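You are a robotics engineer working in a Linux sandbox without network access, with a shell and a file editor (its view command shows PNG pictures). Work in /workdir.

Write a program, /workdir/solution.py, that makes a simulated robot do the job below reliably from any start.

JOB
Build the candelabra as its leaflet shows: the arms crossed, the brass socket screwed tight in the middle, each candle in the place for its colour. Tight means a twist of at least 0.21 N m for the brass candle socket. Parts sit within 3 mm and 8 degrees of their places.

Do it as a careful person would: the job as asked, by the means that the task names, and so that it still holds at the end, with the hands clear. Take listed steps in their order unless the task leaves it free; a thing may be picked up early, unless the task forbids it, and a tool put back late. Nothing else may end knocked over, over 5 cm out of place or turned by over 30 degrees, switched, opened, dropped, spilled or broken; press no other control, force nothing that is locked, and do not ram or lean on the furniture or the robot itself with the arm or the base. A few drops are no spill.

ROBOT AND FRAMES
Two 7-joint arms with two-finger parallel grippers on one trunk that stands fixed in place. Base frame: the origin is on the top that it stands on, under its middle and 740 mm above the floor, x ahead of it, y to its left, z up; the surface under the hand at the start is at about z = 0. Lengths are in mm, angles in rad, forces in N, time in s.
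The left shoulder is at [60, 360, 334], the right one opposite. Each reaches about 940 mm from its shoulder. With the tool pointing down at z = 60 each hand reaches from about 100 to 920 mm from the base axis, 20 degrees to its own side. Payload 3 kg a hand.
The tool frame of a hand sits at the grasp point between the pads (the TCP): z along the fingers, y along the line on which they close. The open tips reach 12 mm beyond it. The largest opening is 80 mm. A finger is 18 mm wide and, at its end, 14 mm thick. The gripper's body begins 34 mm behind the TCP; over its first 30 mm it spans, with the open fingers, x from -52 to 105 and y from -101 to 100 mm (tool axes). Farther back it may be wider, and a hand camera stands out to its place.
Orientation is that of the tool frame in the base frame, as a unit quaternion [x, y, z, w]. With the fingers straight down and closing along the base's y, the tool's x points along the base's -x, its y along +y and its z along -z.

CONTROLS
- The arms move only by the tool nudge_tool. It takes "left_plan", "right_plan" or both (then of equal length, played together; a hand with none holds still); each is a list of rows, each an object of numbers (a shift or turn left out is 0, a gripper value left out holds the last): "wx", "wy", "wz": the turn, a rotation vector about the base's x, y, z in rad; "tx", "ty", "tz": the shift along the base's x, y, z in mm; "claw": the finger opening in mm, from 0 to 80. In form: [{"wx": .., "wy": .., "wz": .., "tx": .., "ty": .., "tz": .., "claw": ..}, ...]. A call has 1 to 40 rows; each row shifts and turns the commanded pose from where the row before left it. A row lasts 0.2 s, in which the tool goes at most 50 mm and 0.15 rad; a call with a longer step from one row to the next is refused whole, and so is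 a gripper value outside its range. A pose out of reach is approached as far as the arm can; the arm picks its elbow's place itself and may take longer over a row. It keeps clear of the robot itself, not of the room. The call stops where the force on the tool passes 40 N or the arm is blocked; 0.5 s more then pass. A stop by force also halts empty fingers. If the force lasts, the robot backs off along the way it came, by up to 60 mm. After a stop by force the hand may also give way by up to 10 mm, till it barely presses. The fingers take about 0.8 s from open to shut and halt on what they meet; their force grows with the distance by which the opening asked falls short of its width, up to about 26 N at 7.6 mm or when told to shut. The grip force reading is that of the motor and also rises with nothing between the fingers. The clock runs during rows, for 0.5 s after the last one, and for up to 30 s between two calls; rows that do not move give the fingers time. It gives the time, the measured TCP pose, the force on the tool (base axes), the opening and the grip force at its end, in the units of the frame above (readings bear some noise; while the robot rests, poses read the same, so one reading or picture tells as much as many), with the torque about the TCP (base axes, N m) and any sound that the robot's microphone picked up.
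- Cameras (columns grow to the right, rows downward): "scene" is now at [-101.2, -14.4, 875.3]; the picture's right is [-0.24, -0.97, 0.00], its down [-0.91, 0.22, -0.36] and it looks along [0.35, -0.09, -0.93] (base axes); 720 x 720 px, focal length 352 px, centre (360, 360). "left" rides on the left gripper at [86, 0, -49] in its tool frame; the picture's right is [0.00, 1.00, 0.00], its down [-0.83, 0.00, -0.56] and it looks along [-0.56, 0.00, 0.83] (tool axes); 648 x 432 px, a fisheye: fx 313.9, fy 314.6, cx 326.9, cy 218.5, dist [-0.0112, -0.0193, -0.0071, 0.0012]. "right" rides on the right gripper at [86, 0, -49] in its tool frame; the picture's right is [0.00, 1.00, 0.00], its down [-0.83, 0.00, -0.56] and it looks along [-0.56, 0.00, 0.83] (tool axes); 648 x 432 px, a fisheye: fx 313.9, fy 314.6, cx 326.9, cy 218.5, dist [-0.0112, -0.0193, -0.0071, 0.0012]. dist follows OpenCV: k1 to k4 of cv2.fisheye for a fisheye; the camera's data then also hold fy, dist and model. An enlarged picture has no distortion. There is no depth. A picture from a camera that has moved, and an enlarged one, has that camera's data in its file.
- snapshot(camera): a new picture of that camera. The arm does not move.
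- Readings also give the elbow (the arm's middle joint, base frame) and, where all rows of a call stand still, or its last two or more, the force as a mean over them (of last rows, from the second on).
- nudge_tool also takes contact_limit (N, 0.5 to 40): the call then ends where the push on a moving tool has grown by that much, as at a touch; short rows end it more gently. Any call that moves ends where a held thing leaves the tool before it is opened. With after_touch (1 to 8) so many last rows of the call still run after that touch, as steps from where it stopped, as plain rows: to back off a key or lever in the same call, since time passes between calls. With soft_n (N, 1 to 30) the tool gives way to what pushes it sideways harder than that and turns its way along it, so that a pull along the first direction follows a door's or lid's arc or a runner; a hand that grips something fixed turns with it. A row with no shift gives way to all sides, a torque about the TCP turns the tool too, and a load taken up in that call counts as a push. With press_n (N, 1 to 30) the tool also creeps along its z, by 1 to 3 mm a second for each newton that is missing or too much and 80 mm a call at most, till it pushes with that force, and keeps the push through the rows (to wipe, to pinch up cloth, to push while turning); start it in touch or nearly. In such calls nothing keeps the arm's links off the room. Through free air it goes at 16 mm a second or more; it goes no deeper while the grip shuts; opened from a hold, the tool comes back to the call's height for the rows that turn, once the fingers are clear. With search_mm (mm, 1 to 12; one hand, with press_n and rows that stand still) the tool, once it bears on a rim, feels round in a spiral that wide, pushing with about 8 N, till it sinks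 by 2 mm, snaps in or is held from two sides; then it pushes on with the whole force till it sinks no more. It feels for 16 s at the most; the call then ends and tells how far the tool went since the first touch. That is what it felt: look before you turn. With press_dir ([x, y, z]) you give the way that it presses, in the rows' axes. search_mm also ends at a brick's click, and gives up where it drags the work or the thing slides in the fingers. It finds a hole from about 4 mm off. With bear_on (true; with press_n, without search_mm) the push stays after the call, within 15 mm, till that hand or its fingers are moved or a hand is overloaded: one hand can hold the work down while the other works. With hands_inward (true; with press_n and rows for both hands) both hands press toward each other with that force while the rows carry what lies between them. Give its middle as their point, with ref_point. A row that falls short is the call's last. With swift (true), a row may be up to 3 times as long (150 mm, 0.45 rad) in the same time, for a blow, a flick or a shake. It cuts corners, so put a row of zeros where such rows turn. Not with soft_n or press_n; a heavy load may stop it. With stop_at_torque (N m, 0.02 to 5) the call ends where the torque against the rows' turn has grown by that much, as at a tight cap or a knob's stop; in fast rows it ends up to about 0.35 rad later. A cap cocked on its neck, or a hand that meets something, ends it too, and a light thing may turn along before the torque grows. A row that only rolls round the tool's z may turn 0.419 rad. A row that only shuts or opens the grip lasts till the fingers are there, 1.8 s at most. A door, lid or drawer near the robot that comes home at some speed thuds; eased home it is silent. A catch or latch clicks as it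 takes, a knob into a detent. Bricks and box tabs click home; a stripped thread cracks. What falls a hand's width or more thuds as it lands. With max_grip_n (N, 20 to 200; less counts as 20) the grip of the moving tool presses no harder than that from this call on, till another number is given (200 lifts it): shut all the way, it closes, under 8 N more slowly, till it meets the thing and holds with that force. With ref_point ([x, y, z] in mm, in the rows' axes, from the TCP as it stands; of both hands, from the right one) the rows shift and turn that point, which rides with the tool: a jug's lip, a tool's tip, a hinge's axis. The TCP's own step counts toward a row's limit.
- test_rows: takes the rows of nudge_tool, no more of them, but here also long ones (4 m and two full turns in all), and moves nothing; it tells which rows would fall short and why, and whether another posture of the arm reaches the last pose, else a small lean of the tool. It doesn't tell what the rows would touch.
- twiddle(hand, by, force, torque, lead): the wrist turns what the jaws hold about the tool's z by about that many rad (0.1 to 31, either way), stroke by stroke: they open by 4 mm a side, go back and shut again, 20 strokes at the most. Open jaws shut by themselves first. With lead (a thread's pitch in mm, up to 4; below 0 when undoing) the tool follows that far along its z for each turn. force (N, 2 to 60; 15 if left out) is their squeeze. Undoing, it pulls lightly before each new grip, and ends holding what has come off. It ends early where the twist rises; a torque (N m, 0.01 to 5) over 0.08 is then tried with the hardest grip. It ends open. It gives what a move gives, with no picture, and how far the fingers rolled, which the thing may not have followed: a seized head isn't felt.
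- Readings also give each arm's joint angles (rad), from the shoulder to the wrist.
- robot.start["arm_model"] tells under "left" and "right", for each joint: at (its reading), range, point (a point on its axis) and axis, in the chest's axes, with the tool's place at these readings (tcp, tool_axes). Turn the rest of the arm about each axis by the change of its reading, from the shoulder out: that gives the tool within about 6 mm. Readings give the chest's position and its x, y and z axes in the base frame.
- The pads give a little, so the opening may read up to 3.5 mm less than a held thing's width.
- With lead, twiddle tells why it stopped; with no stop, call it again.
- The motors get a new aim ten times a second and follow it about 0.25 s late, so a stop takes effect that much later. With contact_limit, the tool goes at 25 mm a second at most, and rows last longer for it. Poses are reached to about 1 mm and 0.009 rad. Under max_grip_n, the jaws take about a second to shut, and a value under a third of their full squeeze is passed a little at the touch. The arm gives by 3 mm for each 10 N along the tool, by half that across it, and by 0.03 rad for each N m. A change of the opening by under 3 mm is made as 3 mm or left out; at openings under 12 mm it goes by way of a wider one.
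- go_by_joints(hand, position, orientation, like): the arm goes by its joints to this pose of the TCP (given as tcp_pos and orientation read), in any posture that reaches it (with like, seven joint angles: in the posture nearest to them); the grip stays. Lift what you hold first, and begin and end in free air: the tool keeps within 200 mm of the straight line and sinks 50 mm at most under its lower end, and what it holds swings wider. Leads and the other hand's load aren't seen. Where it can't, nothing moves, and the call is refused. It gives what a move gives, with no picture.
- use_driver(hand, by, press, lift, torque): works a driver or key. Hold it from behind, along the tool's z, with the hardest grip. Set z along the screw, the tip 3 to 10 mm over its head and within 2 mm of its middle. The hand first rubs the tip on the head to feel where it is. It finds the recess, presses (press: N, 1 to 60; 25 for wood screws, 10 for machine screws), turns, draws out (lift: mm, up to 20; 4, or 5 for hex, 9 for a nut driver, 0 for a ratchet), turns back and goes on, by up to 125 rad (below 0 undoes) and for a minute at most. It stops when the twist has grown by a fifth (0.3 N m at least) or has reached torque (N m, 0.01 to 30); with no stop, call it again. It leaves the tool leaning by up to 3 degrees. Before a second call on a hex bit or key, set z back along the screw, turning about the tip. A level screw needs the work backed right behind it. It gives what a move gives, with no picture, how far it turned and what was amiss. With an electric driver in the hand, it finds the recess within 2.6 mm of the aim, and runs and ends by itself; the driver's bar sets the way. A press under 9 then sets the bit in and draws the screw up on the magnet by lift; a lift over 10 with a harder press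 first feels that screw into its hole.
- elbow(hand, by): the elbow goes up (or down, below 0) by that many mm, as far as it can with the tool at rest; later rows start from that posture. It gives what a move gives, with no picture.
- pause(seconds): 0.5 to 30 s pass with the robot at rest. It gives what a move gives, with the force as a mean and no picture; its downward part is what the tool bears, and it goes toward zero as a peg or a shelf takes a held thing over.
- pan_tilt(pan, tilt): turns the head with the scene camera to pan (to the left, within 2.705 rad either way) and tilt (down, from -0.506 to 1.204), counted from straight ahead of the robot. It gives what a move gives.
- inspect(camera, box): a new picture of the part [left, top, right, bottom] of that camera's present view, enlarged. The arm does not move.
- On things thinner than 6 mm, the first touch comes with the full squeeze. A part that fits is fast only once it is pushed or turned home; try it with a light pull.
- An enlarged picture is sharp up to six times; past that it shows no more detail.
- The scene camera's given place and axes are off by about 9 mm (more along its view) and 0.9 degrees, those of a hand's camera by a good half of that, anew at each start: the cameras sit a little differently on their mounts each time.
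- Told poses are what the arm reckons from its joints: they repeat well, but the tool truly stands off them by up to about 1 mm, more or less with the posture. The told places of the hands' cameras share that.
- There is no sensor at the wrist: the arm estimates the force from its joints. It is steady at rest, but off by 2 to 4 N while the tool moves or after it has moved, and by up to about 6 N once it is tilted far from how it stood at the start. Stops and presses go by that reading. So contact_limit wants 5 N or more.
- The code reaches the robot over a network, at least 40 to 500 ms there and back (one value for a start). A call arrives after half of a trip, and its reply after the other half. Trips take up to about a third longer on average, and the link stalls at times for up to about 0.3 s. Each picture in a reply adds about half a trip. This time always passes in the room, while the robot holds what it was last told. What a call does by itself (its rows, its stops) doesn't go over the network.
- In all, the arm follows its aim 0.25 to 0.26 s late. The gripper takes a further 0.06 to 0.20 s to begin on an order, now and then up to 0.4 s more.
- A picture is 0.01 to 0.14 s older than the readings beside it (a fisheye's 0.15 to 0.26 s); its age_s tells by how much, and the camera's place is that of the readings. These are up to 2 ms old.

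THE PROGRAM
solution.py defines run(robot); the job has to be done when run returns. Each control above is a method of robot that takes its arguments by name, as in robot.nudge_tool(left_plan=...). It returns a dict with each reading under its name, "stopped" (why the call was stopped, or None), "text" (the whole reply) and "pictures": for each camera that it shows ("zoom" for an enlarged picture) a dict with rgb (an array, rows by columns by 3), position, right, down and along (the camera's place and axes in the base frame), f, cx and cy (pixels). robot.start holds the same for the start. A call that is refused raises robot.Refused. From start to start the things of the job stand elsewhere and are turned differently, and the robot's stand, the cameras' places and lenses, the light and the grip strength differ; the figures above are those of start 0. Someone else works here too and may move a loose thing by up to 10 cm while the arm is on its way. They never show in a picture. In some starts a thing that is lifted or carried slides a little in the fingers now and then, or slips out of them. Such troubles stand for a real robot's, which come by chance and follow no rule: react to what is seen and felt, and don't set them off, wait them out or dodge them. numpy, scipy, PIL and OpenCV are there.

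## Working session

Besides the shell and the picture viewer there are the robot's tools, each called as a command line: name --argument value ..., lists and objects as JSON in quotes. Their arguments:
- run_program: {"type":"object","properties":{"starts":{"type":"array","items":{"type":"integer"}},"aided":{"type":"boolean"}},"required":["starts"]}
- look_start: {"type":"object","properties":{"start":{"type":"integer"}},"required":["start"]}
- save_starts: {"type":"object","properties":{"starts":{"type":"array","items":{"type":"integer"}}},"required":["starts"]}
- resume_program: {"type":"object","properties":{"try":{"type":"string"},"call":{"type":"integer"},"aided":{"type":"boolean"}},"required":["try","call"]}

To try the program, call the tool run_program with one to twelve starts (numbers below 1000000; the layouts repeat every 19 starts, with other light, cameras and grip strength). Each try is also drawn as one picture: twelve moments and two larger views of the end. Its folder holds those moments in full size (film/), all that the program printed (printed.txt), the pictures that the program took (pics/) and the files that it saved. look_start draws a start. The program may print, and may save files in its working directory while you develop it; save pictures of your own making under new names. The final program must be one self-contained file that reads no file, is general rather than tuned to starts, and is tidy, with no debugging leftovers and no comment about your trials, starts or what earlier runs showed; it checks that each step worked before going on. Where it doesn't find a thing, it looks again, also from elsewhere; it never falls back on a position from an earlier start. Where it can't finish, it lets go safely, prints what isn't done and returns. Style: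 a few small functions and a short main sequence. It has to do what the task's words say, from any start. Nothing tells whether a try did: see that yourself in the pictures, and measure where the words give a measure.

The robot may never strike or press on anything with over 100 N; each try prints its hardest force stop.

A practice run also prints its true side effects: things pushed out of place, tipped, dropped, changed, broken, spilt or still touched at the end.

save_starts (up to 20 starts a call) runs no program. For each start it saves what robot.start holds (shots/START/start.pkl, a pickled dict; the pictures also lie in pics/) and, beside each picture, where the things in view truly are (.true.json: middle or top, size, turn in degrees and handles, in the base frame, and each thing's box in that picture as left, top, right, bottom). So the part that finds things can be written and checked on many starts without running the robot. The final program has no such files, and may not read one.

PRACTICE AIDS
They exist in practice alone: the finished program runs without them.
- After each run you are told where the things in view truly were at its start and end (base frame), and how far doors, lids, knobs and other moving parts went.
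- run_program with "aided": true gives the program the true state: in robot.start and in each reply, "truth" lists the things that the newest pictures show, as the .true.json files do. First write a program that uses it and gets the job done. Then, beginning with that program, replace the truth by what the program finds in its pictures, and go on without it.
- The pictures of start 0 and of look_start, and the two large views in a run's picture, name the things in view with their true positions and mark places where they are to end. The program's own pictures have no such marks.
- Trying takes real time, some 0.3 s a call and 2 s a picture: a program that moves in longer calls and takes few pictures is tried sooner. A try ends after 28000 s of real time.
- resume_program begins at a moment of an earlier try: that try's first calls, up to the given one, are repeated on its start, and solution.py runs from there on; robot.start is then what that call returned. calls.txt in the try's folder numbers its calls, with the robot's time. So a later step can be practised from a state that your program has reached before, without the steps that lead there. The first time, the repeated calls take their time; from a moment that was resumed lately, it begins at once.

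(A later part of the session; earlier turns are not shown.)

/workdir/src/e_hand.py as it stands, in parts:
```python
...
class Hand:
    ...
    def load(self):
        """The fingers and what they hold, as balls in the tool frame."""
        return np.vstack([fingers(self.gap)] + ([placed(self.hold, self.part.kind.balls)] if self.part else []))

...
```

```bash
cd /workdir; cat src/j_calibrate.py src/k_main.py; cat dev/wrap.py; cat dev/v; cat dev/dry.py dev/load.py dev/ed.py
```

```text
# ---------------------------------------------------------------- calibrating the cameras

def best_mount(hand, foot, sights):
    """The camera's mount and the foot's place that agree best with the sightings of the foot."""
    marks = np.array([(0, 0, 8), (0, 0, 130)])

    def misfit(x):
        errors = [x[:3] / 6, x[3:6] / 0.01, (x[6:] - foot[:2, 3]) / 20]
        for told, sighted in sights:
            seen = carry(sighted, marks)
            miss = carry(inv(told @ pose(x[:3], turn(x[3:6]))), marks + (*x[6:], 0)) - seen
            errors.append((miss - 0.8 * unit(seen) * (miss * unit(seen)).sum(1, keepdims=True)).ravel() / 0.25)
        return np.concatenate(errors)

    x = least_squares(misfit, np.r_[difference(np.eye(4), hand.mount), foot[:2, 3]], loss='soft_l1', x_scale='jac').x
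    return pose(x[:3], turn(x[3:6])), upright((*x[6:], 0), yaw_of(foot))


def calibrate(cell, hand):
    """Looks at the foot from several sides to learn how the camera sits on the hand."""
    foot, sights, shape = cell.foot, [], Compound((BASE, 0), (THREAD, 0))
    stands = [(0, 290, 0), (1.3, 180, 0), (1.2, 225, 70), (-1.2, 225, -50), (-1.3, 180, 0), (0, 180, 0),
              (0.7, 300, 0), (-0.7, 300, 0), (0.6, 190, 0), (-0.6, 190, 0), (2, 200, 0), (-2, 200, 0)]
    for off, height, ahead in stands:
        axes = pointing(hand.heading_to(foot.middle()) + off)
        if len(sights) < 6 and visit(cell, hand, pose(foot.frame[:3, 3] + (0, 0, height) - ahead * axes[:, 0], axes)):
            view, slack = hand.look(foot.middle(), 100), (9, 9, 9, 0.015, 0.015, 0)
            found, _ = fit(shape, [raised(foot.frame, z) for z in (0, -7, 7)], view, grid((28, 28, 0), 1.4), slack, blur_mm=0.9)
            found, seen = refine(shape, found, [view], slack)
            if seen < 0.3 or sights[1:] and norm((found - foot.frame)[:2, 3]) > 6:
                raise Setback('the foot is not where it was')
            sights.append((view.told, inv(view.frame) @ found))
            hand.mount, foot.frame = best_mount(hand, foot.frame, sights)
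    if len(sights) < 4:
        raise Setback('too few sights of the foot')
# ---------------------------------------------------------------- the job

def rise(cell):
    """Takes both hands up and back from where they start."""
    for hand in cell.hands:
        x, y, z = hand.aim[:3, 3]
        hand.glide(pose((min(x, 440), y, max(z, 400)), hand.aim[:3, :3]), 40)


def recover(cell):
    """Lifts the hands clear, puts down what they hold and forgets what may have moved."""
    cell.setbacks += 1
    for hand in cell.hands:
        hand.lift()
    track_foot(cell)
    for hand in cell.hands:
        if hand.part:
            set_aside(cell, hand.part)
    cell.parts = [part for part in cell.parts if part.seat or part.kind is FOOT or cell.setbacks < 2 and part is not cell.handled]


def persist(cell, step, *arguments):
    """Does a step, and after a setback takes stock and tries again."""
    cell.setbacks = 0
    for attempt in range(5):
        try:
            if attempt:
                recover(cell)
            return step(cell, *arguments)
        except Setback as setback:
            print('Setback:', setback)
    raise Setback('gave up after five tries')


def prepare(cell):
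    rise(cell)
    find_leaflet(cell)
    survey(cell, [FOOT])
    for hand in reversed(cell.hands):
        persist(cell, calibrate, hand)
    find_leaflet(cell)


def make_room(cell):
    """Chooses the way of the long arm, and moves the foot and the parts that would be hard to reach later."""
    survey(cell, KINDS)
    for _ in range(3):
        orient_foot(cell)
        choices = [cell.foot.frame @ upright((0, 0, 0), yaw) for yaw in (0, np.pi / 2)]
        costs = [rehearse(cell, foot) for foot in choices]
        if min(costs) < np.inf:
            break
        set_aside(cell, cell.foot)
    else:
        raise Setback('no room for the candelabra')
    cell.put_foot(choices[np.argmin(costs)])
    for part in list(cell.parts):
        if part.kind not in (FOOT, RACK, LONG_BEAD, LONG_ARM) and hemmed_in(cell, part):
            set_aside(cell, part)


def fill(cell, seat):
    """Puts a part in its seat; one that lies or stands awkwardly is first stood on a free spot."""
    survey(cell, KINDS)
    for _ in range(3):
        move = plan_seating(cell, seat)
        if move:
            take(cell, move)
            return put_on(cell, move, seat)
        set_aside(cell, cell.loose(seat.kind)[0])
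    raise Setback('no way to bring the %s to its place' % seat.kind.name)
"""development wrapper: loads src/, logs calls and fits"""
import glob,time,pickle,os,traceback,numpy as np,cv2
np.set_printoptions(suppress=True,precision=2,linewidth=220)
G={'__name__':'sol'}
import sys,types
mod=types.ModuleType('sol');sys.modules['sol']=mod;G=mod.__dict__
for f in sorted(glob.glob('/workdir/src/*.py')): exec(compile(open(f).read(),f,'exec'),G)
S=types.SimpleNamespace(n=0,t=0,out=None,t0=time.time(),views=0,fits=[])
def say(*a):
    if S.out is None: S.out=open('log.txt','w')
    print('%4d %6.1f|'%(S.n,S.t),*a,file=S.out,flush=True)
class Robot:
    def __init__(s,robot): s.r=robot;s.start=robot.start;s.Refused=robot.Refused
    def __getattr__(s,name):
        def call(**k):
            side=k.get('hand') or next((h for h in('left','right') if h+'_plan' in k),None) or getattr(s,'last')
            s.__dict__['last']=side
            d={a:(np.round(b,2).tolist() if isinstance(b,(list,float)) else b) for a,b in k.items() if not a.endswith('_plan') and a not in('hand','orientation','like')}
            if side and side+'_plan' in k:
                P=k[side+'_plan'];d['rows']=len(P);d['by']=np.array([sum(r.get(c,0) for r in P) for c in('tx','ty','tz','wx','wy','wz')])
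                if any('claw' in r for r in P): d['claw']=[round(r['claw'],1) for r in P if 'claw' in r][-1]
            try: r=getattr(s.r,name)(**k)
            except s.r.Refused as e: S.n+=1;say(name,side,d,'REFUSED',e);raise
            S.n+=1;S.t=r.get('time',S.t)
            for p in (r.get('pictures') or {}).values(): p['n']=S.n
            extra=[l for l in r['text'].split('\n') if l and not l.startswith(('left_','right_','chest','head','time','left joints allow','right joints allow'))]
            if name in('inspect','snapshot') or name=='pause' and k['seconds']<1: return r
            if 'time' in r and side: say(name[:5],side[0],' '.join('%s=%s'%kv for kv in d.items()),'->',r[side+'_tcp_pos'],'F',r[side+'_ft_force'],'T',r[side+'_wrist_torque'],'gap',r[side+'_finger_gap'],r[side+'_finger_force'],
                ('q %s'%np.array(r[side+'_joint angles'])) if name in('go_by_joints','twiddle') else '',('STOPPED '+str(r['stopped'])) if r['stopped'] else '',' / '.join(extra))
            else: say(name,side,d,' / '.join(extra)[:300])
            return r
        return call
    last=None
V=G['View'];init=V.__init__
def vinit(s,p,m): init(s,p,m);s.n=p.get('n',0);s.picture=p
V.__init__=vinit
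def draw(view,shape,frame,name):
    im=view.rgb.copy()
    for u in G['model_edges'](shape,frame,view)[2]: cv2.circle(im,(int(u[0]*16),int(u[1]*16)),20,(0,255,0),-1,cv2.LINE_AA,4)
    cv2.putText(im,'%d %s'%(view.n,name),(5,28),0,.9,(255,255,0),2);os.makedirs('ov',exist_ok=True);S.views+=1
    cv2.imwrite('ov/%04d_%d.jpg'%(view.n,S.views),im[...,::-1])
def describe(T): return '%s yaw %.3f lean %.3f'%(T[:3,3],G['yaw_of'](T),G['lean_of'](T))
def keep(tag,view,**k):
    S.fits.append(dict(tag=tag,pic=view.picture,frame=view.frame,**k))
def save():
    for f in S.fits:
        p=f['pic']
        if 'jpg' not in p: p['jpg']=cv2.imencode('.jpg',p['rgb'],[1,97,cv2.IMWRITE_JPEG_SAMPLING_FACTOR,cv2.IMWRITE_JPEG_SAMPLING_FACTOR_444])[1]
    for f in S.fits: f['pic']={k:v for k,v in f['pic'].items() if k!='rgb'}
    pickle.dump(S.fits,open('log.pkl','wb'))
def guarded(main):
    def run(robot):
        try: main(Robot(robot))
        except Exception: say(traceback.format_exc());print(traceback.format_exc()[-600:])
        finally: say('real',round(time.time()-S.t0),'cpu',round(time.process_time()));save()
    return run
def trace():
    fit0,refine0=G['fit'],G['refine'];depth=[0]
    names={id(v.shape):k for k,v in G.items() if isinstance(v,G['Kind'])}
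    def caller():
        f=sys._getframe(2)
        while f.f_code.co_name in('measure','<listcomp>','<genexpr>'): f=f.f_back
        return f.f_code.co_name
    def fit(shape,frames,view,*a,**k):
        depth[0]+=1;T,s=fit0(shape,frames,view,*a,**k);depth[0]-=1;c=caller();name=names.get(id(shape),'peg');S.best=max(S.best,s) if c=='identify' else 0
        if c not in QUIET:
            say('   fit',c,name,'pic',view.n,describe(T),'moved',T[:3,3]-frames[0][:3,3],'seen %.2f'%s);draw(view,shape,T,'%s %s %.2f'%(c,name,s));keep(c,view,name=name,T=T,guess=frames[0],seen=s)
        return T,s
    def refine(shape,frame,views,*a,**k):
        T,s=refine0(shape,frame,views,*a,**k)
        if not depth[0]:
            c=caller();name=names.get(id(shape),'peg')
            if c not in QUIET: say('   refine',c,name,describe(T),'moved',T[:3,3]-frame[:3,3],'seen %.2f'%s);draw(views[-1],shape,T,'%s %s %.2f'%(c,name,s));keep(c+'_near',views[-1],name=name,T=T,guess=frame,seen=s)
        return T,s
    G['fit'],G['refine']=fit,refine
QUIET={'identify'}
def _identify(hand,overview,blob,kinds,f=G['identify']):
    p=f(hand,overview,blob,kinds);tint=G['tint_within'](overview,blob)
    say('   blob',overview.on_level(G['box_centre'](blob),15)[:2],tint,p and (p.kind.name,describe(p.frame),'%.2f'%S.best));S.best=0;return p
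G['identify']=_identify;S.best=0
def _print(*a): say('PRINT',*a);print(*a)
G['print']=_print
trace()

def checkpoint(cell,tag=''):
    os.makedirs('ck',exist_ok=True);names={v:k for k,v in G.items() if isinstance(v,G['Kind'])}
    st=dict(n=S.n,tag=tag,room=cell.room,parts=[(names[p.kind],p.frame,G['STEPS'].index(p.seat) if p.seat else None) for p in cell.parts],
      hands=[dict(mount=h.mount,aim=h.aim,lens=h.lens,camera=h.camera,hold=h.hold,part=None if h.part is None else cell.parts.index(h.part)) for h in cell.hands])
    for h in st['hands']: h['lens']={**h['lens'],'rgb':np.broadcast_to(np.uint8(0),(432,648,3))[:,:,:0].copy()}
    pickle.dump(st,open('ck/%d.pkl'%S.n,'wb'));say('CHECKPOINT',S.n,tag)
def restore(robot,run,n):
    st=pickle.load(open(glob.glob('/workdir/runs/%s*/ck/%d.pkl'%(run,n))[0],'rb'));S.n=st['n']
    start=dict(robot.start)
    if 'left_tcp_pos' not in start: start=robot.r.pause(seconds=.5);S.n+=1
    robot.start={**start,'pictures':{s:h['lens'] for s,h in zip(G['SIDES'],st['hands'])}}
    cell=G['Cell'](robot);cell.room=st['room'];cell.parts=[G['Part'](G[k],f,None if s is None else G['STEPS'][s]) for k,f,s in st['parts']]
    for h,d in zip(cell.hands,st['hands']):
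        h.__dict__.update(d);h.part=None if d['part'] is None else cell.parts[d['part']]
    return cell

def _tw(view,polygon,f=G['tint_within']):
    t=f(view,polygon)
    if sys._getframe(1).f_code.co_name=='candles_in': say('   tint',t)
    return t
G['tint_within']=_tw
#!/bin/bash
# v run from to : compact log
awk -v a=${2:-0} -v b=${3:-99999} '$1+0>=a && $1+0<=b' /workdir/runs/$1/log.txt | sed 's/ T \[[^]]*\]//; s/  */ /g; s/\[ /[/g; s/ \]/]/g' | cut -c1-${4:-210}
from load import *
import time
class R:
    def __init__(s,k): s.start=pickle.load(open('/workdir/shots/%d/start.pkl'%k,'rb'))
def cell_of(path,k):
    st=pickle.load(open(path,'rb'));cell=Cell(R(k%19));cell.room=st['room']
    cell.parts=[Part(globals()[n],f,None if s is None else STEPS[s]) for n,f,s in st['parts']]
    return cell
if __name__=='__main__':
    cell=cell_of('/workdir/runs/012_start0/ck/130.pkl',0)
    cell.parts=[p for p in cell.parts if not p.seat]
    for yaw in(0,np.pi/2):
        t=time.time();print(rehearse(cell,cell.foot.frame@upright((0,0,0),yaw)),time.time()-t)
    t=time.time();print([p.kind.name for p in cell.parts if p.kind not in(FOOT,RACK) and hemmed_in(cell,p)],time.time()-t)
import glob,sys,pickle,numpy as np,cv2,types
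sys.path.insert(0,'/workdir/dev')
from mont import mont
np.set_printoptions(suppress=True,precision=2,linewidth=170)
for f in sorted(glob.glob('/workdir/src/*.py')): exec(compile(open(f).read(),f,'exec'),globals())
def overlay(view,items,size=None,crop=None):
    im=view.rgb.copy()
    for (shape,frame),col in zip(items,[(0,255,0),(255,0,255),(255,255,0),(0,255,255)]*9):
        for u in model_edges(shape,frame,view)[2]: cv2.circle(im,(int(u[0]*16),int(u[1]*16)),24,col,-1,cv2.LINE_AA,4)
    return im
def mountof(m): return pose(m[:3],turn(m[3:]))
def log(run):
    L=pickle.load(open(glob.glob('/workdir/runs/%s*/log.pkl'%run)[0],'rb'))
    for l in L:
        l['pic']['rgb']=cv2.imdecode(l['pic']['jpg'],1);v=View(l['pic'],np.eye(4));l['mount']=inv(v.told)@l['frame'];l['view']=View(l['pic'],l['mount'])
    return L
def sub(f,a,b):
    f='/workdir/src/'+f+'.py';s=open(f).read(); assert s.count(a)==1,(f,a,s.count(a)); open(f,'w').write(s.replace(a,b))
def cut(f,a,b,new):
    f='/workdir/src/'+f+'.py';s=open(f).read(); i=s.index(a); j=s.index(b,i) if b else len(s); open(f,'w').write(s[:i]+new+s[j:])
```

```bash
cd /workdir; ls runs | tail -12; ls runs/015_start16; grep -n "twidd" runs/015_start16/log.txt | cut -c1-420 | head; ls shots | head -30; cat shots/16/pics/*scene.true.json | python -c "
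import json,sys
d=json.load(sys.stdin)
print(type(d))
for t in (d if isinstance(d,list) else d.get('things',d)): print(t)
" | cut -c1-260
```

```text
013_start0
014_start0
015_start11
015_start16
015_start2
015_start5
015_start6
015_start9
016_start0
016_start1
016_start2
016_start3
calls.txt
ck
film
film.png
log.pkl
log.txt
ov
pics
printed.txt
solution.py
560: 581 1020.6| twidd r by=31 force=15 torque=0.06 lead=1.25 -> [231.6, 9.4, 154.4] F [3.0, 0.2, 0.3] T [-0.15, 0.42, -0.1] gap 46.4 0.0 q [ 0.78 -0.09  0.36  2.71  0.07  0.49 -0.48]  fingers rolled: 12.409 / strokes: 8
561: 582 1075.6| twidd r by=31 force=15 torque=0.06 lead=1.25 -> [231.8, 9.0, 152.4] F [1.2, -0.2, -1.2] T [-0.03, 0.38, -0.07] gap 45.4 0.1 q [ 0.75 -0.08  0.4   2.71  0.08  0.49 -1.19] STOPPED the twist at the wrist rose to the torque asked for fingers rolled: 8.779 / strokes: 7 / stopped: the twist at the wrist rose to the torque asked for
0
1
10
11
12
13
14
15
16
17
18
2
3
4
5
6
7
8
9
<class 'dict'>
{'name': 'candelabra foot', 'centre': [231.0, 9.0, 67.0], 'size': [110.0, 110.0, 134.0], 'yaw': 124.0, 'tilt': 0, 'foot_top_z': [0.0, 134.0], 'box': [332, 381, 364, 413]}
{'name': 'long wooden bead', 'centre': [285.0, 154.0, 17.0], 'size': [26.0, 26.0, 34.0], 'yaw': -66.0, 'tilt': 0, 'foot_top_z': [0.0, 34.0], 'box': [302, 378, 310, 388]}
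{'name': 'long candle arm', 'centre': [485.0, 61.0, 13.0], 'size': [224.0, 27.0, 25.0], 'yaw': -158.0, 'tilt': 0, 'foot_top_z': [0.0, 25.0], 'box': [319, 313, 346, 359]}
{'name': 'round wooden bead', 'centre': [233.0, 153.0, 13.0], 'size': [33.0, 33.0, 26.0], 'yaw': -8.0, 'tilt': 0, 'foot_top_z': [0.0, 26.0], 'box': [301, 393, 311, 403]}
{'name': 'short candle arm', 'centre': [358.0, 308.0, 13.0], 'size': [160.0, 27.0, 25.0], 'yaw': -92.0, 'tilt': 0, 'foot_top_z': [0.0, 25.0], 'box': [241, 364, 286, 372]}
{'name': 'brass collar', 'centre': [210.0, 306.0, 6.0], 'size': [24.0, 24.0, 12.0], 'yaw': -156.0, 'tilt': 0, 'foot_top_z': [0.0, 12.0], 'box': [256, 403, 264, 411]}
{'name': 'drip pan', 'centre': [308.0, -166.0, 5.0], 'size': [46.0, 46.0, 9.0], 'yaw': -35.0, 'tilt': 0, 'foot_top_z': [0.0, 9.0], 'box': [390, 368, 403, 381]}
{'name': 'drip pan', 'centre': [168.0, -206.0, 5.0], 'size': [46.0, 46.0, 9.0], 'yaw': -52.0, 'tilt': 0, 'foot_top_z': [0.0, 9.0], 'box': [406, 405, 420, 419]}
{'name': 'silver candle socket', 'centre': [542.0, -48.0, 20.0], 'size': [28.0, 27.0, 40.0], 'yaw': 89.0, 'tilt': 0, 'foot_top_z': [0.0, 40.0], 'box': [356, 314, 364, 325]}
{'name': 'drip pan', 'centre': [336.0, -502.0, 5.0], 'size': [46.0, 46.0, 9.0], 'yaw': -37.0, 'tilt': 0, 'foot_top_z': [0.0, 9.0], 'box': [480, 357, 493, 369]}
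{'name': 'silver candle socket', 'centre': [397.0, -253.0, 20.0], 'size': [28.0, 27.0, 40.0], 'yaw': 41.0, 'tilt': 0, 'foot_top_z': [0.0, 40.0], 'box': [413, 344, 423, 355]}
{'name': 'drip pan', 'centre': [409.0, -67.0, 5.0], 'size': [46.0, 46.0, 9.0], 'yaw': -18.0, 'tilt': 0, 'foot_top_z': [0.0, 9.0], 'box': [361, 345, 373, 357]}
{'name': 'silver candle socket', 'centre': [413.0, -317.0, 20.0], 'size': [28.0, 27.0, 40.0], 'yaw': -122.0, 'tilt': 0, 'foot_top_z': [0.0, 40.0], 'box': [429, 339, 439, 351]}
{'name': 'drip pan', 'centre': [224.0, -409.0, 5.0], 'size': [46.0, 46.0, 9.0], 'yaw': 51.0, 'tilt': 0, 'foot_top_z': [0.0, 9.0], 'box': [462, 386, 476, 400]}
{'name': 'silver candle socket', 'centre': [464.0, -409.0, 20.0], 'size': [28.0, 27.0, 40.0], 'yaw': 6.0, 'tilt': 0, 'foot_top_z': [0.0, 40.0], 'box': [450, 327, 461, 338]}
{'name': 'red dinner candle', 'centre': [450.0, 250.0, 50.0], 'size': [21.0, 21.0, 90.0], 'yaw': -90.0, 'tilt': 0, 'foot_top_z': [5.0, 95.0], 'box': [274, 331, 283, 345]}
```

View /workdir/start0/pics/000_scene.png

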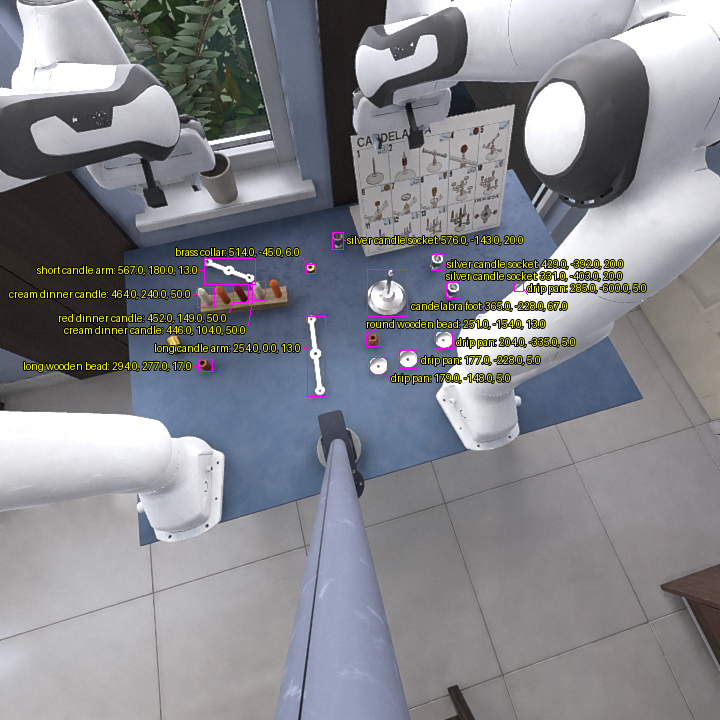

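```bash
cd /workdir; awk '$1+0>=440 && $1+0<=600' runs/015_start16/log.txt | grep -v "blob\|tint" | sed 's/  */ /g; s/\[ /[/g; s/ \]/]/g' | cut -c1-230 | tail -75; cat runs/015_start16/solution.py
```

```text
 505 834.3| nudge l rows=4 by=[0.18 0.07 50.47 -0. 0. -0.] -> [550.3, 39.8, 79.2] F [-1.0, -0.5, -0.5] T [0.06, -0.05, 0.08] gap 41.9 0.1 
 506 837.4| go_by l position=[355.37, 220.51, 370.02] -> [355.3, 220.5, 370.1] F [1.5, -0.9, -0.4] T [0.26, 0.31, 0.08] gap 41.9 0.0 q [0.45 -0.48 -0.01 2.41 0. 1.56 0.01] 
 510 838.7| fit candles_in ORANGE pic 510 [450.06 158.34 4.69] yaw 1.572 lean 0.000 moved [-0.46 -0.37 -0.31] seen 0.34
 510 838.7| fit candles_in ORANGE pic 510 [450.61 204.53 4.8] yaw 1.572 lean 0.000 moved [0.15 -0.18 -0.2] seen 0.31
 510 838.7| fit candles_in ORANGE pic 510 [449.63 251.04 4.79] yaw 1.572 lean 0.000 moved [-0.76 0.33 -0.21] seen 0.32
 510 838.7| fit candles_in ORANGE pic 510 [449.73 296.41 4.82] yaw 1.572 lean 0.000 moved [-0.61 -0.3 -0.18] seen 0.32
 510 838.7| fit candles_in ORANGE pic 510 [449.66 342.58 4.75] yaw 1.572 lean 0.000 moved [-0.61 -0.13 -0.25] seen 0.37
 511 843.6| go_by l position=[286.6, 477.0, 370.02] -> [286.3, 477.1, 369.7] F [-1.0, -0.8, -0.3] T [0.2, 0.18, -0.07] gap 41.9 0.0 q [-0.46 -0.73 -0.02 2.59 -0.01 1.63 0.01] 
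 514 849.2| go_by l position=[156.89, 173.34, 370.02] -> [156.5, 172.7, 370.0] F [0.6, 0.3, -1.4] T [0.24, 0.1, 0.06] gap 41.9 0.1 q [1.12 -0.89 -0.02 2.68 -0.01 1.71 0.02] 
 519 855.7| go_by l position=[461.3, 330.64, 446.24] -> [462.0, 330.8, 446.2] F [0.1, -1.3, 0.0] T [0.24, 0.0, -0.06] gap 41.9 0.1 q [0.08 -0.69 -0.01 2.51 -0. 1. 0.01] 
 520 858.4| go_by l position=[370.72, 794.5, 584.69] -> [370.5, 794.6, 584.4] F [1.4, 0.1, 0.5] T [0.16, 0.44, 0.06] gap 41.9 0.0 q [-0.93 -0.5 -0.02 2.35 -0.02 0.31 0.02] 
 521 860.7| go_by r position=[507.49, -478.8, 440.77] -> [507.7, -478.4, 440.3] F [1.0, 1.5, 0.1] T [-0.31, 0.16, -0.1] gap 58.2 0.0 q [-0.26 -0.49 0. 2.38 -0.01 0.93 0.01] 
 522 862.8| go_by r position=[356.04, -220.48, 369.52] -> [355.9, -220.3, 369.8] F [2.6, 1.9, 1.9] T [-0.01, 0.29, -0.1] gap 58.2 0.0 q [0.4 -0.48 0.03 2.41 0.01 1.56 -0.02] 
 533 874.4| go_by r position=[287.04, -477.51, 369.52] -> [287.3, -478.1, 369.8] F [3.1, -0.5, 0.5] T [0.12, 0.49, -0.02] gap 58.2 0.1 q [-0.48 -0.72 0. 2.59 0. 1.63 -0.] 
 536 879.9| go_by r position=[157.4, -172.91, 369.52] -> [157.5, -173.2, 369.8] F [2.6, 0.2, 0.2] T [0.03, 0.41, -0.15] gap 58.2 0.0 q [1.05 -0.89 0.03 2.68 0.02 1.71 -0.02] 
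 540 885.7| go_by r position=[461.58, -333.75, 446.02] -> [462.1, -334.2, 446.3] F [1.7, -0.1, 0.7] T [-0.27, 0.39, -0.01] gap 58.2 0.0 q [0.05 -0.69 0.01 2.51 0.01 1. -0.01] 
 541 888.3| go_by r position=[370.72, -794.5, 584.69] -> [370.4, -794.6, 584.6] F [1.7, 1.3, 0.3] T [-0.06, 0.45, -0.27] gap 58.2 0.0 q [-0.93 -0.5 -0.02 2.35 -0.02 0.3 0.01] 
 542 891.2| go_by l position=[515.63, 473.47, 447.99] -> [515.9, 474.0, 448.2] F [1.3, -0.9, 0.5] T [0.0, 0.25, 0.23] gap 41.9 0.0 q [-0.27 -0.51 -0.01 2.41 0.14 0.84 0.49] 
 543 893.3| go_by l position=[361.48, 169.53, 370.02] -> [360.9, 169.9, 369.7] F [0.2, -0.9, -1.8] T [0.04, 0.34, 0.01] gap 41.9 0.3 q [0.4 -0.53 0. 2.48 0.31 1.37 0.98] 
 547 897.7| nudge r rows=1 by=[0 0 0 0 0 0] claw=46.0 -> [370.7, -794.4, 584.8] F [2.1, 2.0, 1.1] T [-0.25, 0.55, -0.22] gap 46.2 0.0 
 548 900.0| go_by l position=[515.76, 472.62, 448.08] -> [516.0, 473.6, 447.8] F [1.1, 0.6, -0.2] T [-0.15, 0.18, 0.11] gap 41.9 0.0 q [-0.27 -0.51 -0.01 2.42 0.15 0.83 0.49] 
 549 902.9| go_by l position=[370.72, 794.5, 584.69] -> [371.4, 794.8, 584.7] F [2.0, 1.3, -1.1] T [0.13, 0.09, 0.19] gap 41.9 0.0 q [-0.93 -0.5 -0.02 2.35 -0.01 0.3 0.01] 
 550 906.3| go_by r position=[625.64, -374.63, 463.95] -> [625.2, -375.2, 464.2] F [2.6, 1.8, -1.1] T [-0.27, 0.32, -0.15] gap 46.2 0.1 q [-0.02 -0.25 -0. 2.18 -0.01 0.72 0.01] 
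 551 909.6| go_by r position=[403.29, 72.6, 357.48] -> [403.4, 72.1, 357.6] F [1.9, 0.1, 0.3] T [-0.09, 0.23, -0.05] gap 46.2 0.0 q [0.77 0. 0.13 2. 0. 1.15 -0.] 
 552 912.8| go_by r position=[549.82, 39.43, 79.0] -> [550.5, 39.8, 79.1] F [3.1, 0.8, 1.2] T [-0.24, 0.45, 0.05] gap 46.2 0.0 q [0.63 0.61 0.05 1.89 -0.05 0.65 -1.65] 
 554 914.2| fit locate BRASS_SOCKET pic 554 [549.38 37.99 0.13] yaw 0.000 lean 0.000 moved [-0.45 -1.44 0.13] seen 0.67
 555 916.1| nudge r rows=2 by=[-0.45 -1.44 -27.87 0. 0. 0.] -> [549.7, 38.3, 51.2] F [2.7, 0.6, 0.0] T [-0.22, 0.45, -0.08] gap 46.2 0.0 
 556 918.0| nudge r contact_limit=10 rows=5 by=[0. 0. -22. 0. 0. 0.] -> [549.7, 37.9, 29.4] F [2.1, -0.2, 1.1] T [-0.08, 0.34, 0.04] gap 46.2 0.0 
 557 919.4| nudge r rows=1 by=[0 0 0 0 0 0] claw=0.0 -> [549.8, 38.1, 29.5] F [3.0, -0.1, 1.9] T [-0.08, 0.35, 0.03] gap 29.5 21.2 
 558 921.1| nudge r rows=4 by=[0. 0. 45. 0. 0. 0.] -> [549.8, 37.7, 73.9] F [2.1, 1.9, -1.6] T [-0.27, 0.29, -0.09] gap 29.5 20.7 
 559 924.1| go_by r position=[231.83, 9.13, 238.0] -> [232.2, 9.3, 237.5] F [1.1, 2.1, -0.6] T [-0.23, 0.28, -0.1] gap 29.5 21.2 q [1.11 -0.28 0.02 2.65 0.01 0.78 -0.24] 
 561 925.7| fit measure_peg FOOT pic 561 [231.16 8.8 0.02] yaw 2.151 lean 0.001 moved [-0.67 -0.33 0.02] seen 0.58
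 562 928.3| nudge r rows=5 by=[-0.35 -0.62 -46.63 0. 0. 0.] -> [231.0, 8.5, 190.9] F [1.4, 1.1, -0.6] T [-0.23, 0.36, 0.05] gap 29.5 21.3 
 563 928.3| fit measure_hold BRASS_SOCKET pic 563 [230.59 8.27 161.83] yaw -0.988 lean 0.004 moved [0.65 0.06 0.05] seen 0.72
 564 928.3| refine measure_peg FOOT [231.15 8.82 -0.03] yaw 2.148 lean 0.001 moved [-0.01 0.02 -0.04] seen 0.60
 565 931.3| nudge r rows=4 by=[-0.81 -0.19 -25.58 0. -0. 0.] -> [231.0, 8.1, 166.1] F [2.8, 1.1, -0.6] T [-0.13, 0.46, 0.01] gap 29.5 20.8 
 566 932.5| nudge r rows=2 by=[-0.32 0.21 0. 0. 0. 0.] -> [230.0, 8.0, 165.8] F [3.1, 0.2, -0.7] T [-0.07, 0.44, 0.03] gap 29.5 21.5 
 567 933.8| nudge r rows=2 by=[0.68 0.31 0. 0. 0. 0.] -> [231.1, 8.1, 165.7] F [3.3, 0.6, -0.2] T [-0.2, 0.44, -0.07] gap 29.5 21.0 
 568 935.0| nudge r rows=2 by=[-0.42 0.21 0. 0. 0. 0.] -> [231.1, 8.1, 165.7] F [3.2, 0.6, -0.2] T [-0.21, 0.46, -0.07] gap 29.5 20.8 
 569 936.6| nudge r contact_limit=7 rows=6 by=[0. 0. -13.1 0. 0. 0.] -> [230.9, 9.0, 163.0] F [0.8, 1.3, -2.0] T [-0.29, 0.24, -0.06] gap 29.5 21.0 STOPPED stopped in row 4 (right hand): the force on the tool changed by as much as
 570 938.9| nudge r rows=7 by=[0.93 0.13 75. -0.01 -0. -0.01] -> [232.0, 9.3, 238.1] F [2.4, 1.4, -1.0] T [-0.2, 0.39, -0.14] gap 29.5 21.2 
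 572 940.6| fit measure_peg FOOT pic 572 [231.24 8.68 -0.02] yaw 2.151 lean 0.000 moved [-0.59 -0.45 -0.02] seen 0.56
 573 943.1| nudge r rows=5 by=[-0.93 -0.88 -46.68 0. 0. 0.] -> [229.8, 7.9, 191.6] F [2.6, -2.0, -0.8] T [0.2, 0.39, -0.01] gap 29.5 20.7 
 574 943.1| fit measure_hold BRASS_SOCKET pic 574 [229.6 7.99 162.1] yaw -0.988 lean 0.007 moved [-0. 0.01 0.] seen 0.71
 575 943.1| refine measure_peg FOOT [231.22 8.71 0.06] yaw 2.149 lean 0.002 moved [-0.02 0.03 0.08] seen 0.53
 576 946.1| nudge r rows=4 by=[-0.27 0.06 -25.44 -0. -0. 0.] -> [229.9, 8.5, 166.1] F [1.1, 0.9, -0.5] T [-0.19, 0.21, 0.07] gap 29.5 20.5 
 577 947.3| nudge r rows=2 by=[0.73 -0.19 0. 0. 0. 0.] -> [231.0, 8.0, 166.0] F [1.3, 1.5, 0.3] T [-0.36, 0.21, 0.08] gap 29.5 20.9 
 578 948.6| nudge r rows=2 by=[-0.37 0.31 0. 0. 0. 0.] -> [231.0, 8.0, 166.0] F [1.4, 1.5, 0.2] T [-0.36, 0.21, 0.07] gap 29.5 20.8 
 579 949.8| nudge r rows=2 by=[-0.37 0.31 0. 0. 0. 0.] -> [229.9, 8.4, 165.7] F [2.2, 0.9, -0.8] T [-0.27, 0.38, 0.07] gap 29.5 20.9 
 580 951.9| nudge r contact_limit=7 rows=6 by=[0. 0. -13.1 0. 0. 0.] -> [231.4, 8.5, 157.0] F [5.1, -1.1, -0.4] T [-0.02, 0.42, 0.07] gap 29.5 21.6 STOPPED stopped in row 6 (right hand): the force on the tool changed by as much as
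 581 1020.6| twidd r by=31 force=15 torque=0.06 lead=1.25 -> [231.6, 9.4, 154.4] F [3.0, 0.2, 0.3] T [-0.15, 0.42, -0.1] gap 46.4 0.0 q [0.78 -0.09 0.36 2.71 0.07 0.49 -0.48] fingers rolled: 12.409 / strokes: 8
 582 1075.6| twidd r by=31 force=15 torque=0.06 lead=1.25 -> [231.8, 9.0, 152.4] F [1.2, -0.2, -1.2] T [-0.03, 0.38, -0.07] gap 45.4 0.1 q [0.75 -0.08 0.4 2.71 0.08 0.49 -1.19] STOPPED the twist at the wrist rose to the torque ask
 583 1077.8| nudge r rows=7 by=[0. 0. 45. 0. 0. 0.] -> [231.5, 8.3, 197.2] F [2.0, 0.8, -2.2] T [-0.19, 0.4, -0.14] gap 45.4 0.0 
 584 1077.8| fit arms LONG_ARM pic 584 [231.41 8.36 64.07] yaw 2.153 lean 0.000 moved [-0.42 -0.77 0.17] seen 0.30
 585 1077.8| fit arms SHORT_ARM pic 585 [231.64 8.11 98.64] yaw -2.521 lean 0.000 moved [-0.19 -1.02 -0.26] seen 0.39
 586 1081.5| nudge r rows=5 by=[0. 0. -45. 0. 0. 0.] -> [231.7, 9.2, 152.8] F [1.1, 0.3, -0.8] T [-0.04, 0.28, -0.08] gap 45.4 0.0 
 587 1082.9| nudge r rows=1 by=[0 0 0 0 0 0] claw=0.0 -> [231.5, 9.1, 152.9] F [0.4, 0.6, -0.6] T [-0.09, 0.31, -0.09] gap 28.5 21.1 
 588 1084.8| pause r seconds=1 -> [231.5, 9.1, 152.9] F [0.5, 0.3, -0.4] T [-0.12, 0.31, -0.11] gap 28.5 20.7 
 588 1084.8| torque0 [-0.12 0.31 -0.11] [0.5 0.3 -0.4]
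 589 1089.2| nudge r press_n=12 stop_at_torque=0.3 rows=12 by=[0. 0. 0. 0. 0. -0.48] -> [231.6, 9.3, 152.6] F [-0.2, -3.9, 10.4] T [-0.17, 0.43, -0.14] gap 28.3 20.8 
 590 1091.1| pause r seconds=1 -> [231.6, 9.3, 152.6] F [-0.4, -4.0, 10.8] T [-0.15, 0.46, -0.12] gap 28.3 20.6 
 590 1091.1| torque [-0.15 0.46 -0.12] [-0.4 -4. 10.8] -1.35539924317048
 591 1095.9| nudge r press_n=12 stop_at_torque=0.3 rows=12 by=[0. 0. 0. 0. 0. -0.48] -> [231.8, 9.3, 152.5] F [0.3, -1.0, 11.1] T [-0.18, 0.45, -0.04] gap 28.3 20.7 
 592 1097.8| pause r seconds=1 -> [231.8, 9.4, 152.4] F [0.3, -0.9, 11.2] T [-0.15, 0.44, -0.05] gap 28.3 20.7 
 592 1097.8| torque [-0.15 0.44 -0.05] [0.3 -0.9 11.2] -1.8317799241826789
 593 1101.0| nudge r press_n=12 stop_at_torque=0.3 rows=12 by=[0. 0. 0. 0. 0. -0.48] -> [231.7, 9.5, 152.1] F [1.1, -1.5, 13.3] T [-0.14, 0.69, -0.11] gap 28.3 21.6 
 594 1102.9| pause r seconds=1 -> [231.8, 9.5, 152.1] F [1.0, -1.4, 13.4] T [-0.16, 0.7, -0.14] gap 28.3 21.2 
 594 1102.9| torque [-0.16 0.7 -0.14] [1. -1.4 13.4] -2.3144645078953747
 595 1104.8| nudge r rows=1 by=[0 0 0 0 0 0] claw=42.0 -> [231.7, 9.5, 152.1] F [3.6, 1.6, 0.2] T [-0.29, 0.64, -0.12] gap 42.4 0.1 
 596 1106.6| pause r seconds=1 -> [231.7, 9.4, 152.1] F [3.6, 1.6, 0.2] T [-0.27, 0.63, -0.12] gap 42.4 0.1 
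 596 1106.6| torque open [-0.27 0.63 -0.12] [3.6 1.6 0.2]
 597 1108.9| nudge r rows=7 by=[0. 0. 45. 0. 0. 0.] -> [230.9, 9.2, 191.9] F [2.3, -1.1, -1.3] T [0.11, 0.4, -0.25] gap 42.4 0.0 
 598 1108.9| fit arms LONG_ARM pic 598 [231.48 8.76 63.88] yaw 2.154 lean 0.000 moved [-0.35 -0.37 -0.02] seen 0.44
 599 1108.9| fit arms SHORT_ARM pic 599 [231.53 8.47 99.04] yaw -2.527 lean 0.000 moved [-0.31 -0.66 0.14] seen 0.28
 600 1112.5| nudge r rows=5 by=[0. 0. -45. 0. 0. 0.] -> [230.9, 8.9, 146.9] F [2.3, 1.4, 0.3] T [-0.11, 0.49, 0.01] gap 42.4 0.0 
import sys,os; sys.path.insert(0,'/workdir/dev')
import wrap; from wrap import say,keep,draw,describe,checkpoint,restore
globals().update({k:v for k,v in wrap.G.items() if not k.startswith('__')})
K=int(os.getcwd().split('start')[-1])
def arms(cell,hand):
    tool=hand.aim
    hand.glide(raised(tool,45),15,rest=3)
    for s in (STEPS[1],STEPS[3]):
        p=cell.seated(s);view=hand.look(p.middle(),120)
        f,seen=measure(p.kind.shape,p.frame,view,(1.4,1.4,0),(1,1,1,0,0,0.1),np.arange(-0.8,0.8,0.02))
        p.frame=upright(p.frame[:3,3],yaw_of(f))
    hand.glide(tool,10)
def screw(cell,hand):
    part=hand.part;hand.part=None
    for n in range(3):
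        r=hand.call('twiddle',hand=hand.side,by=31,force=15,torque=0.3 if K%2 else 0.06,lead=1.25)
        if r['stopped']: break
    hand.aim=hand.tool
    arms(cell,hand)
    hand.jaws(0);hand.rest(1);say('torque0',hand.torque,hand.force)
    for n in range(3):
        st=hand.nudge([{'wz':-0.04}]*12,press_n=12,stop_at_torque=0.3)
        hand.rest(1);say('torque',hand.torque,hand.force,yaw_of(hand.tool))
        if st: break
    hand.aim=hand.tool
    hand.jaws(42);hand.rest(1);say('torque open',hand.torque,hand.force)
    arms(cell,hand)
wrap.G['screw']=screw
def main(robot):
    cell=Cell(robot)
    prepare(cell)
    survey(cell,KINDS);checkpoint(cell,'surveyed')
    persist(cell,make_room)
    for seat in STEPS:
        say('STEP',STEPS.index(seat),seat.kind.name)
        persist(cell,fill,seat)
    for hand in cell.hands: hand.lift()
run=wrap.guarded(main)
```

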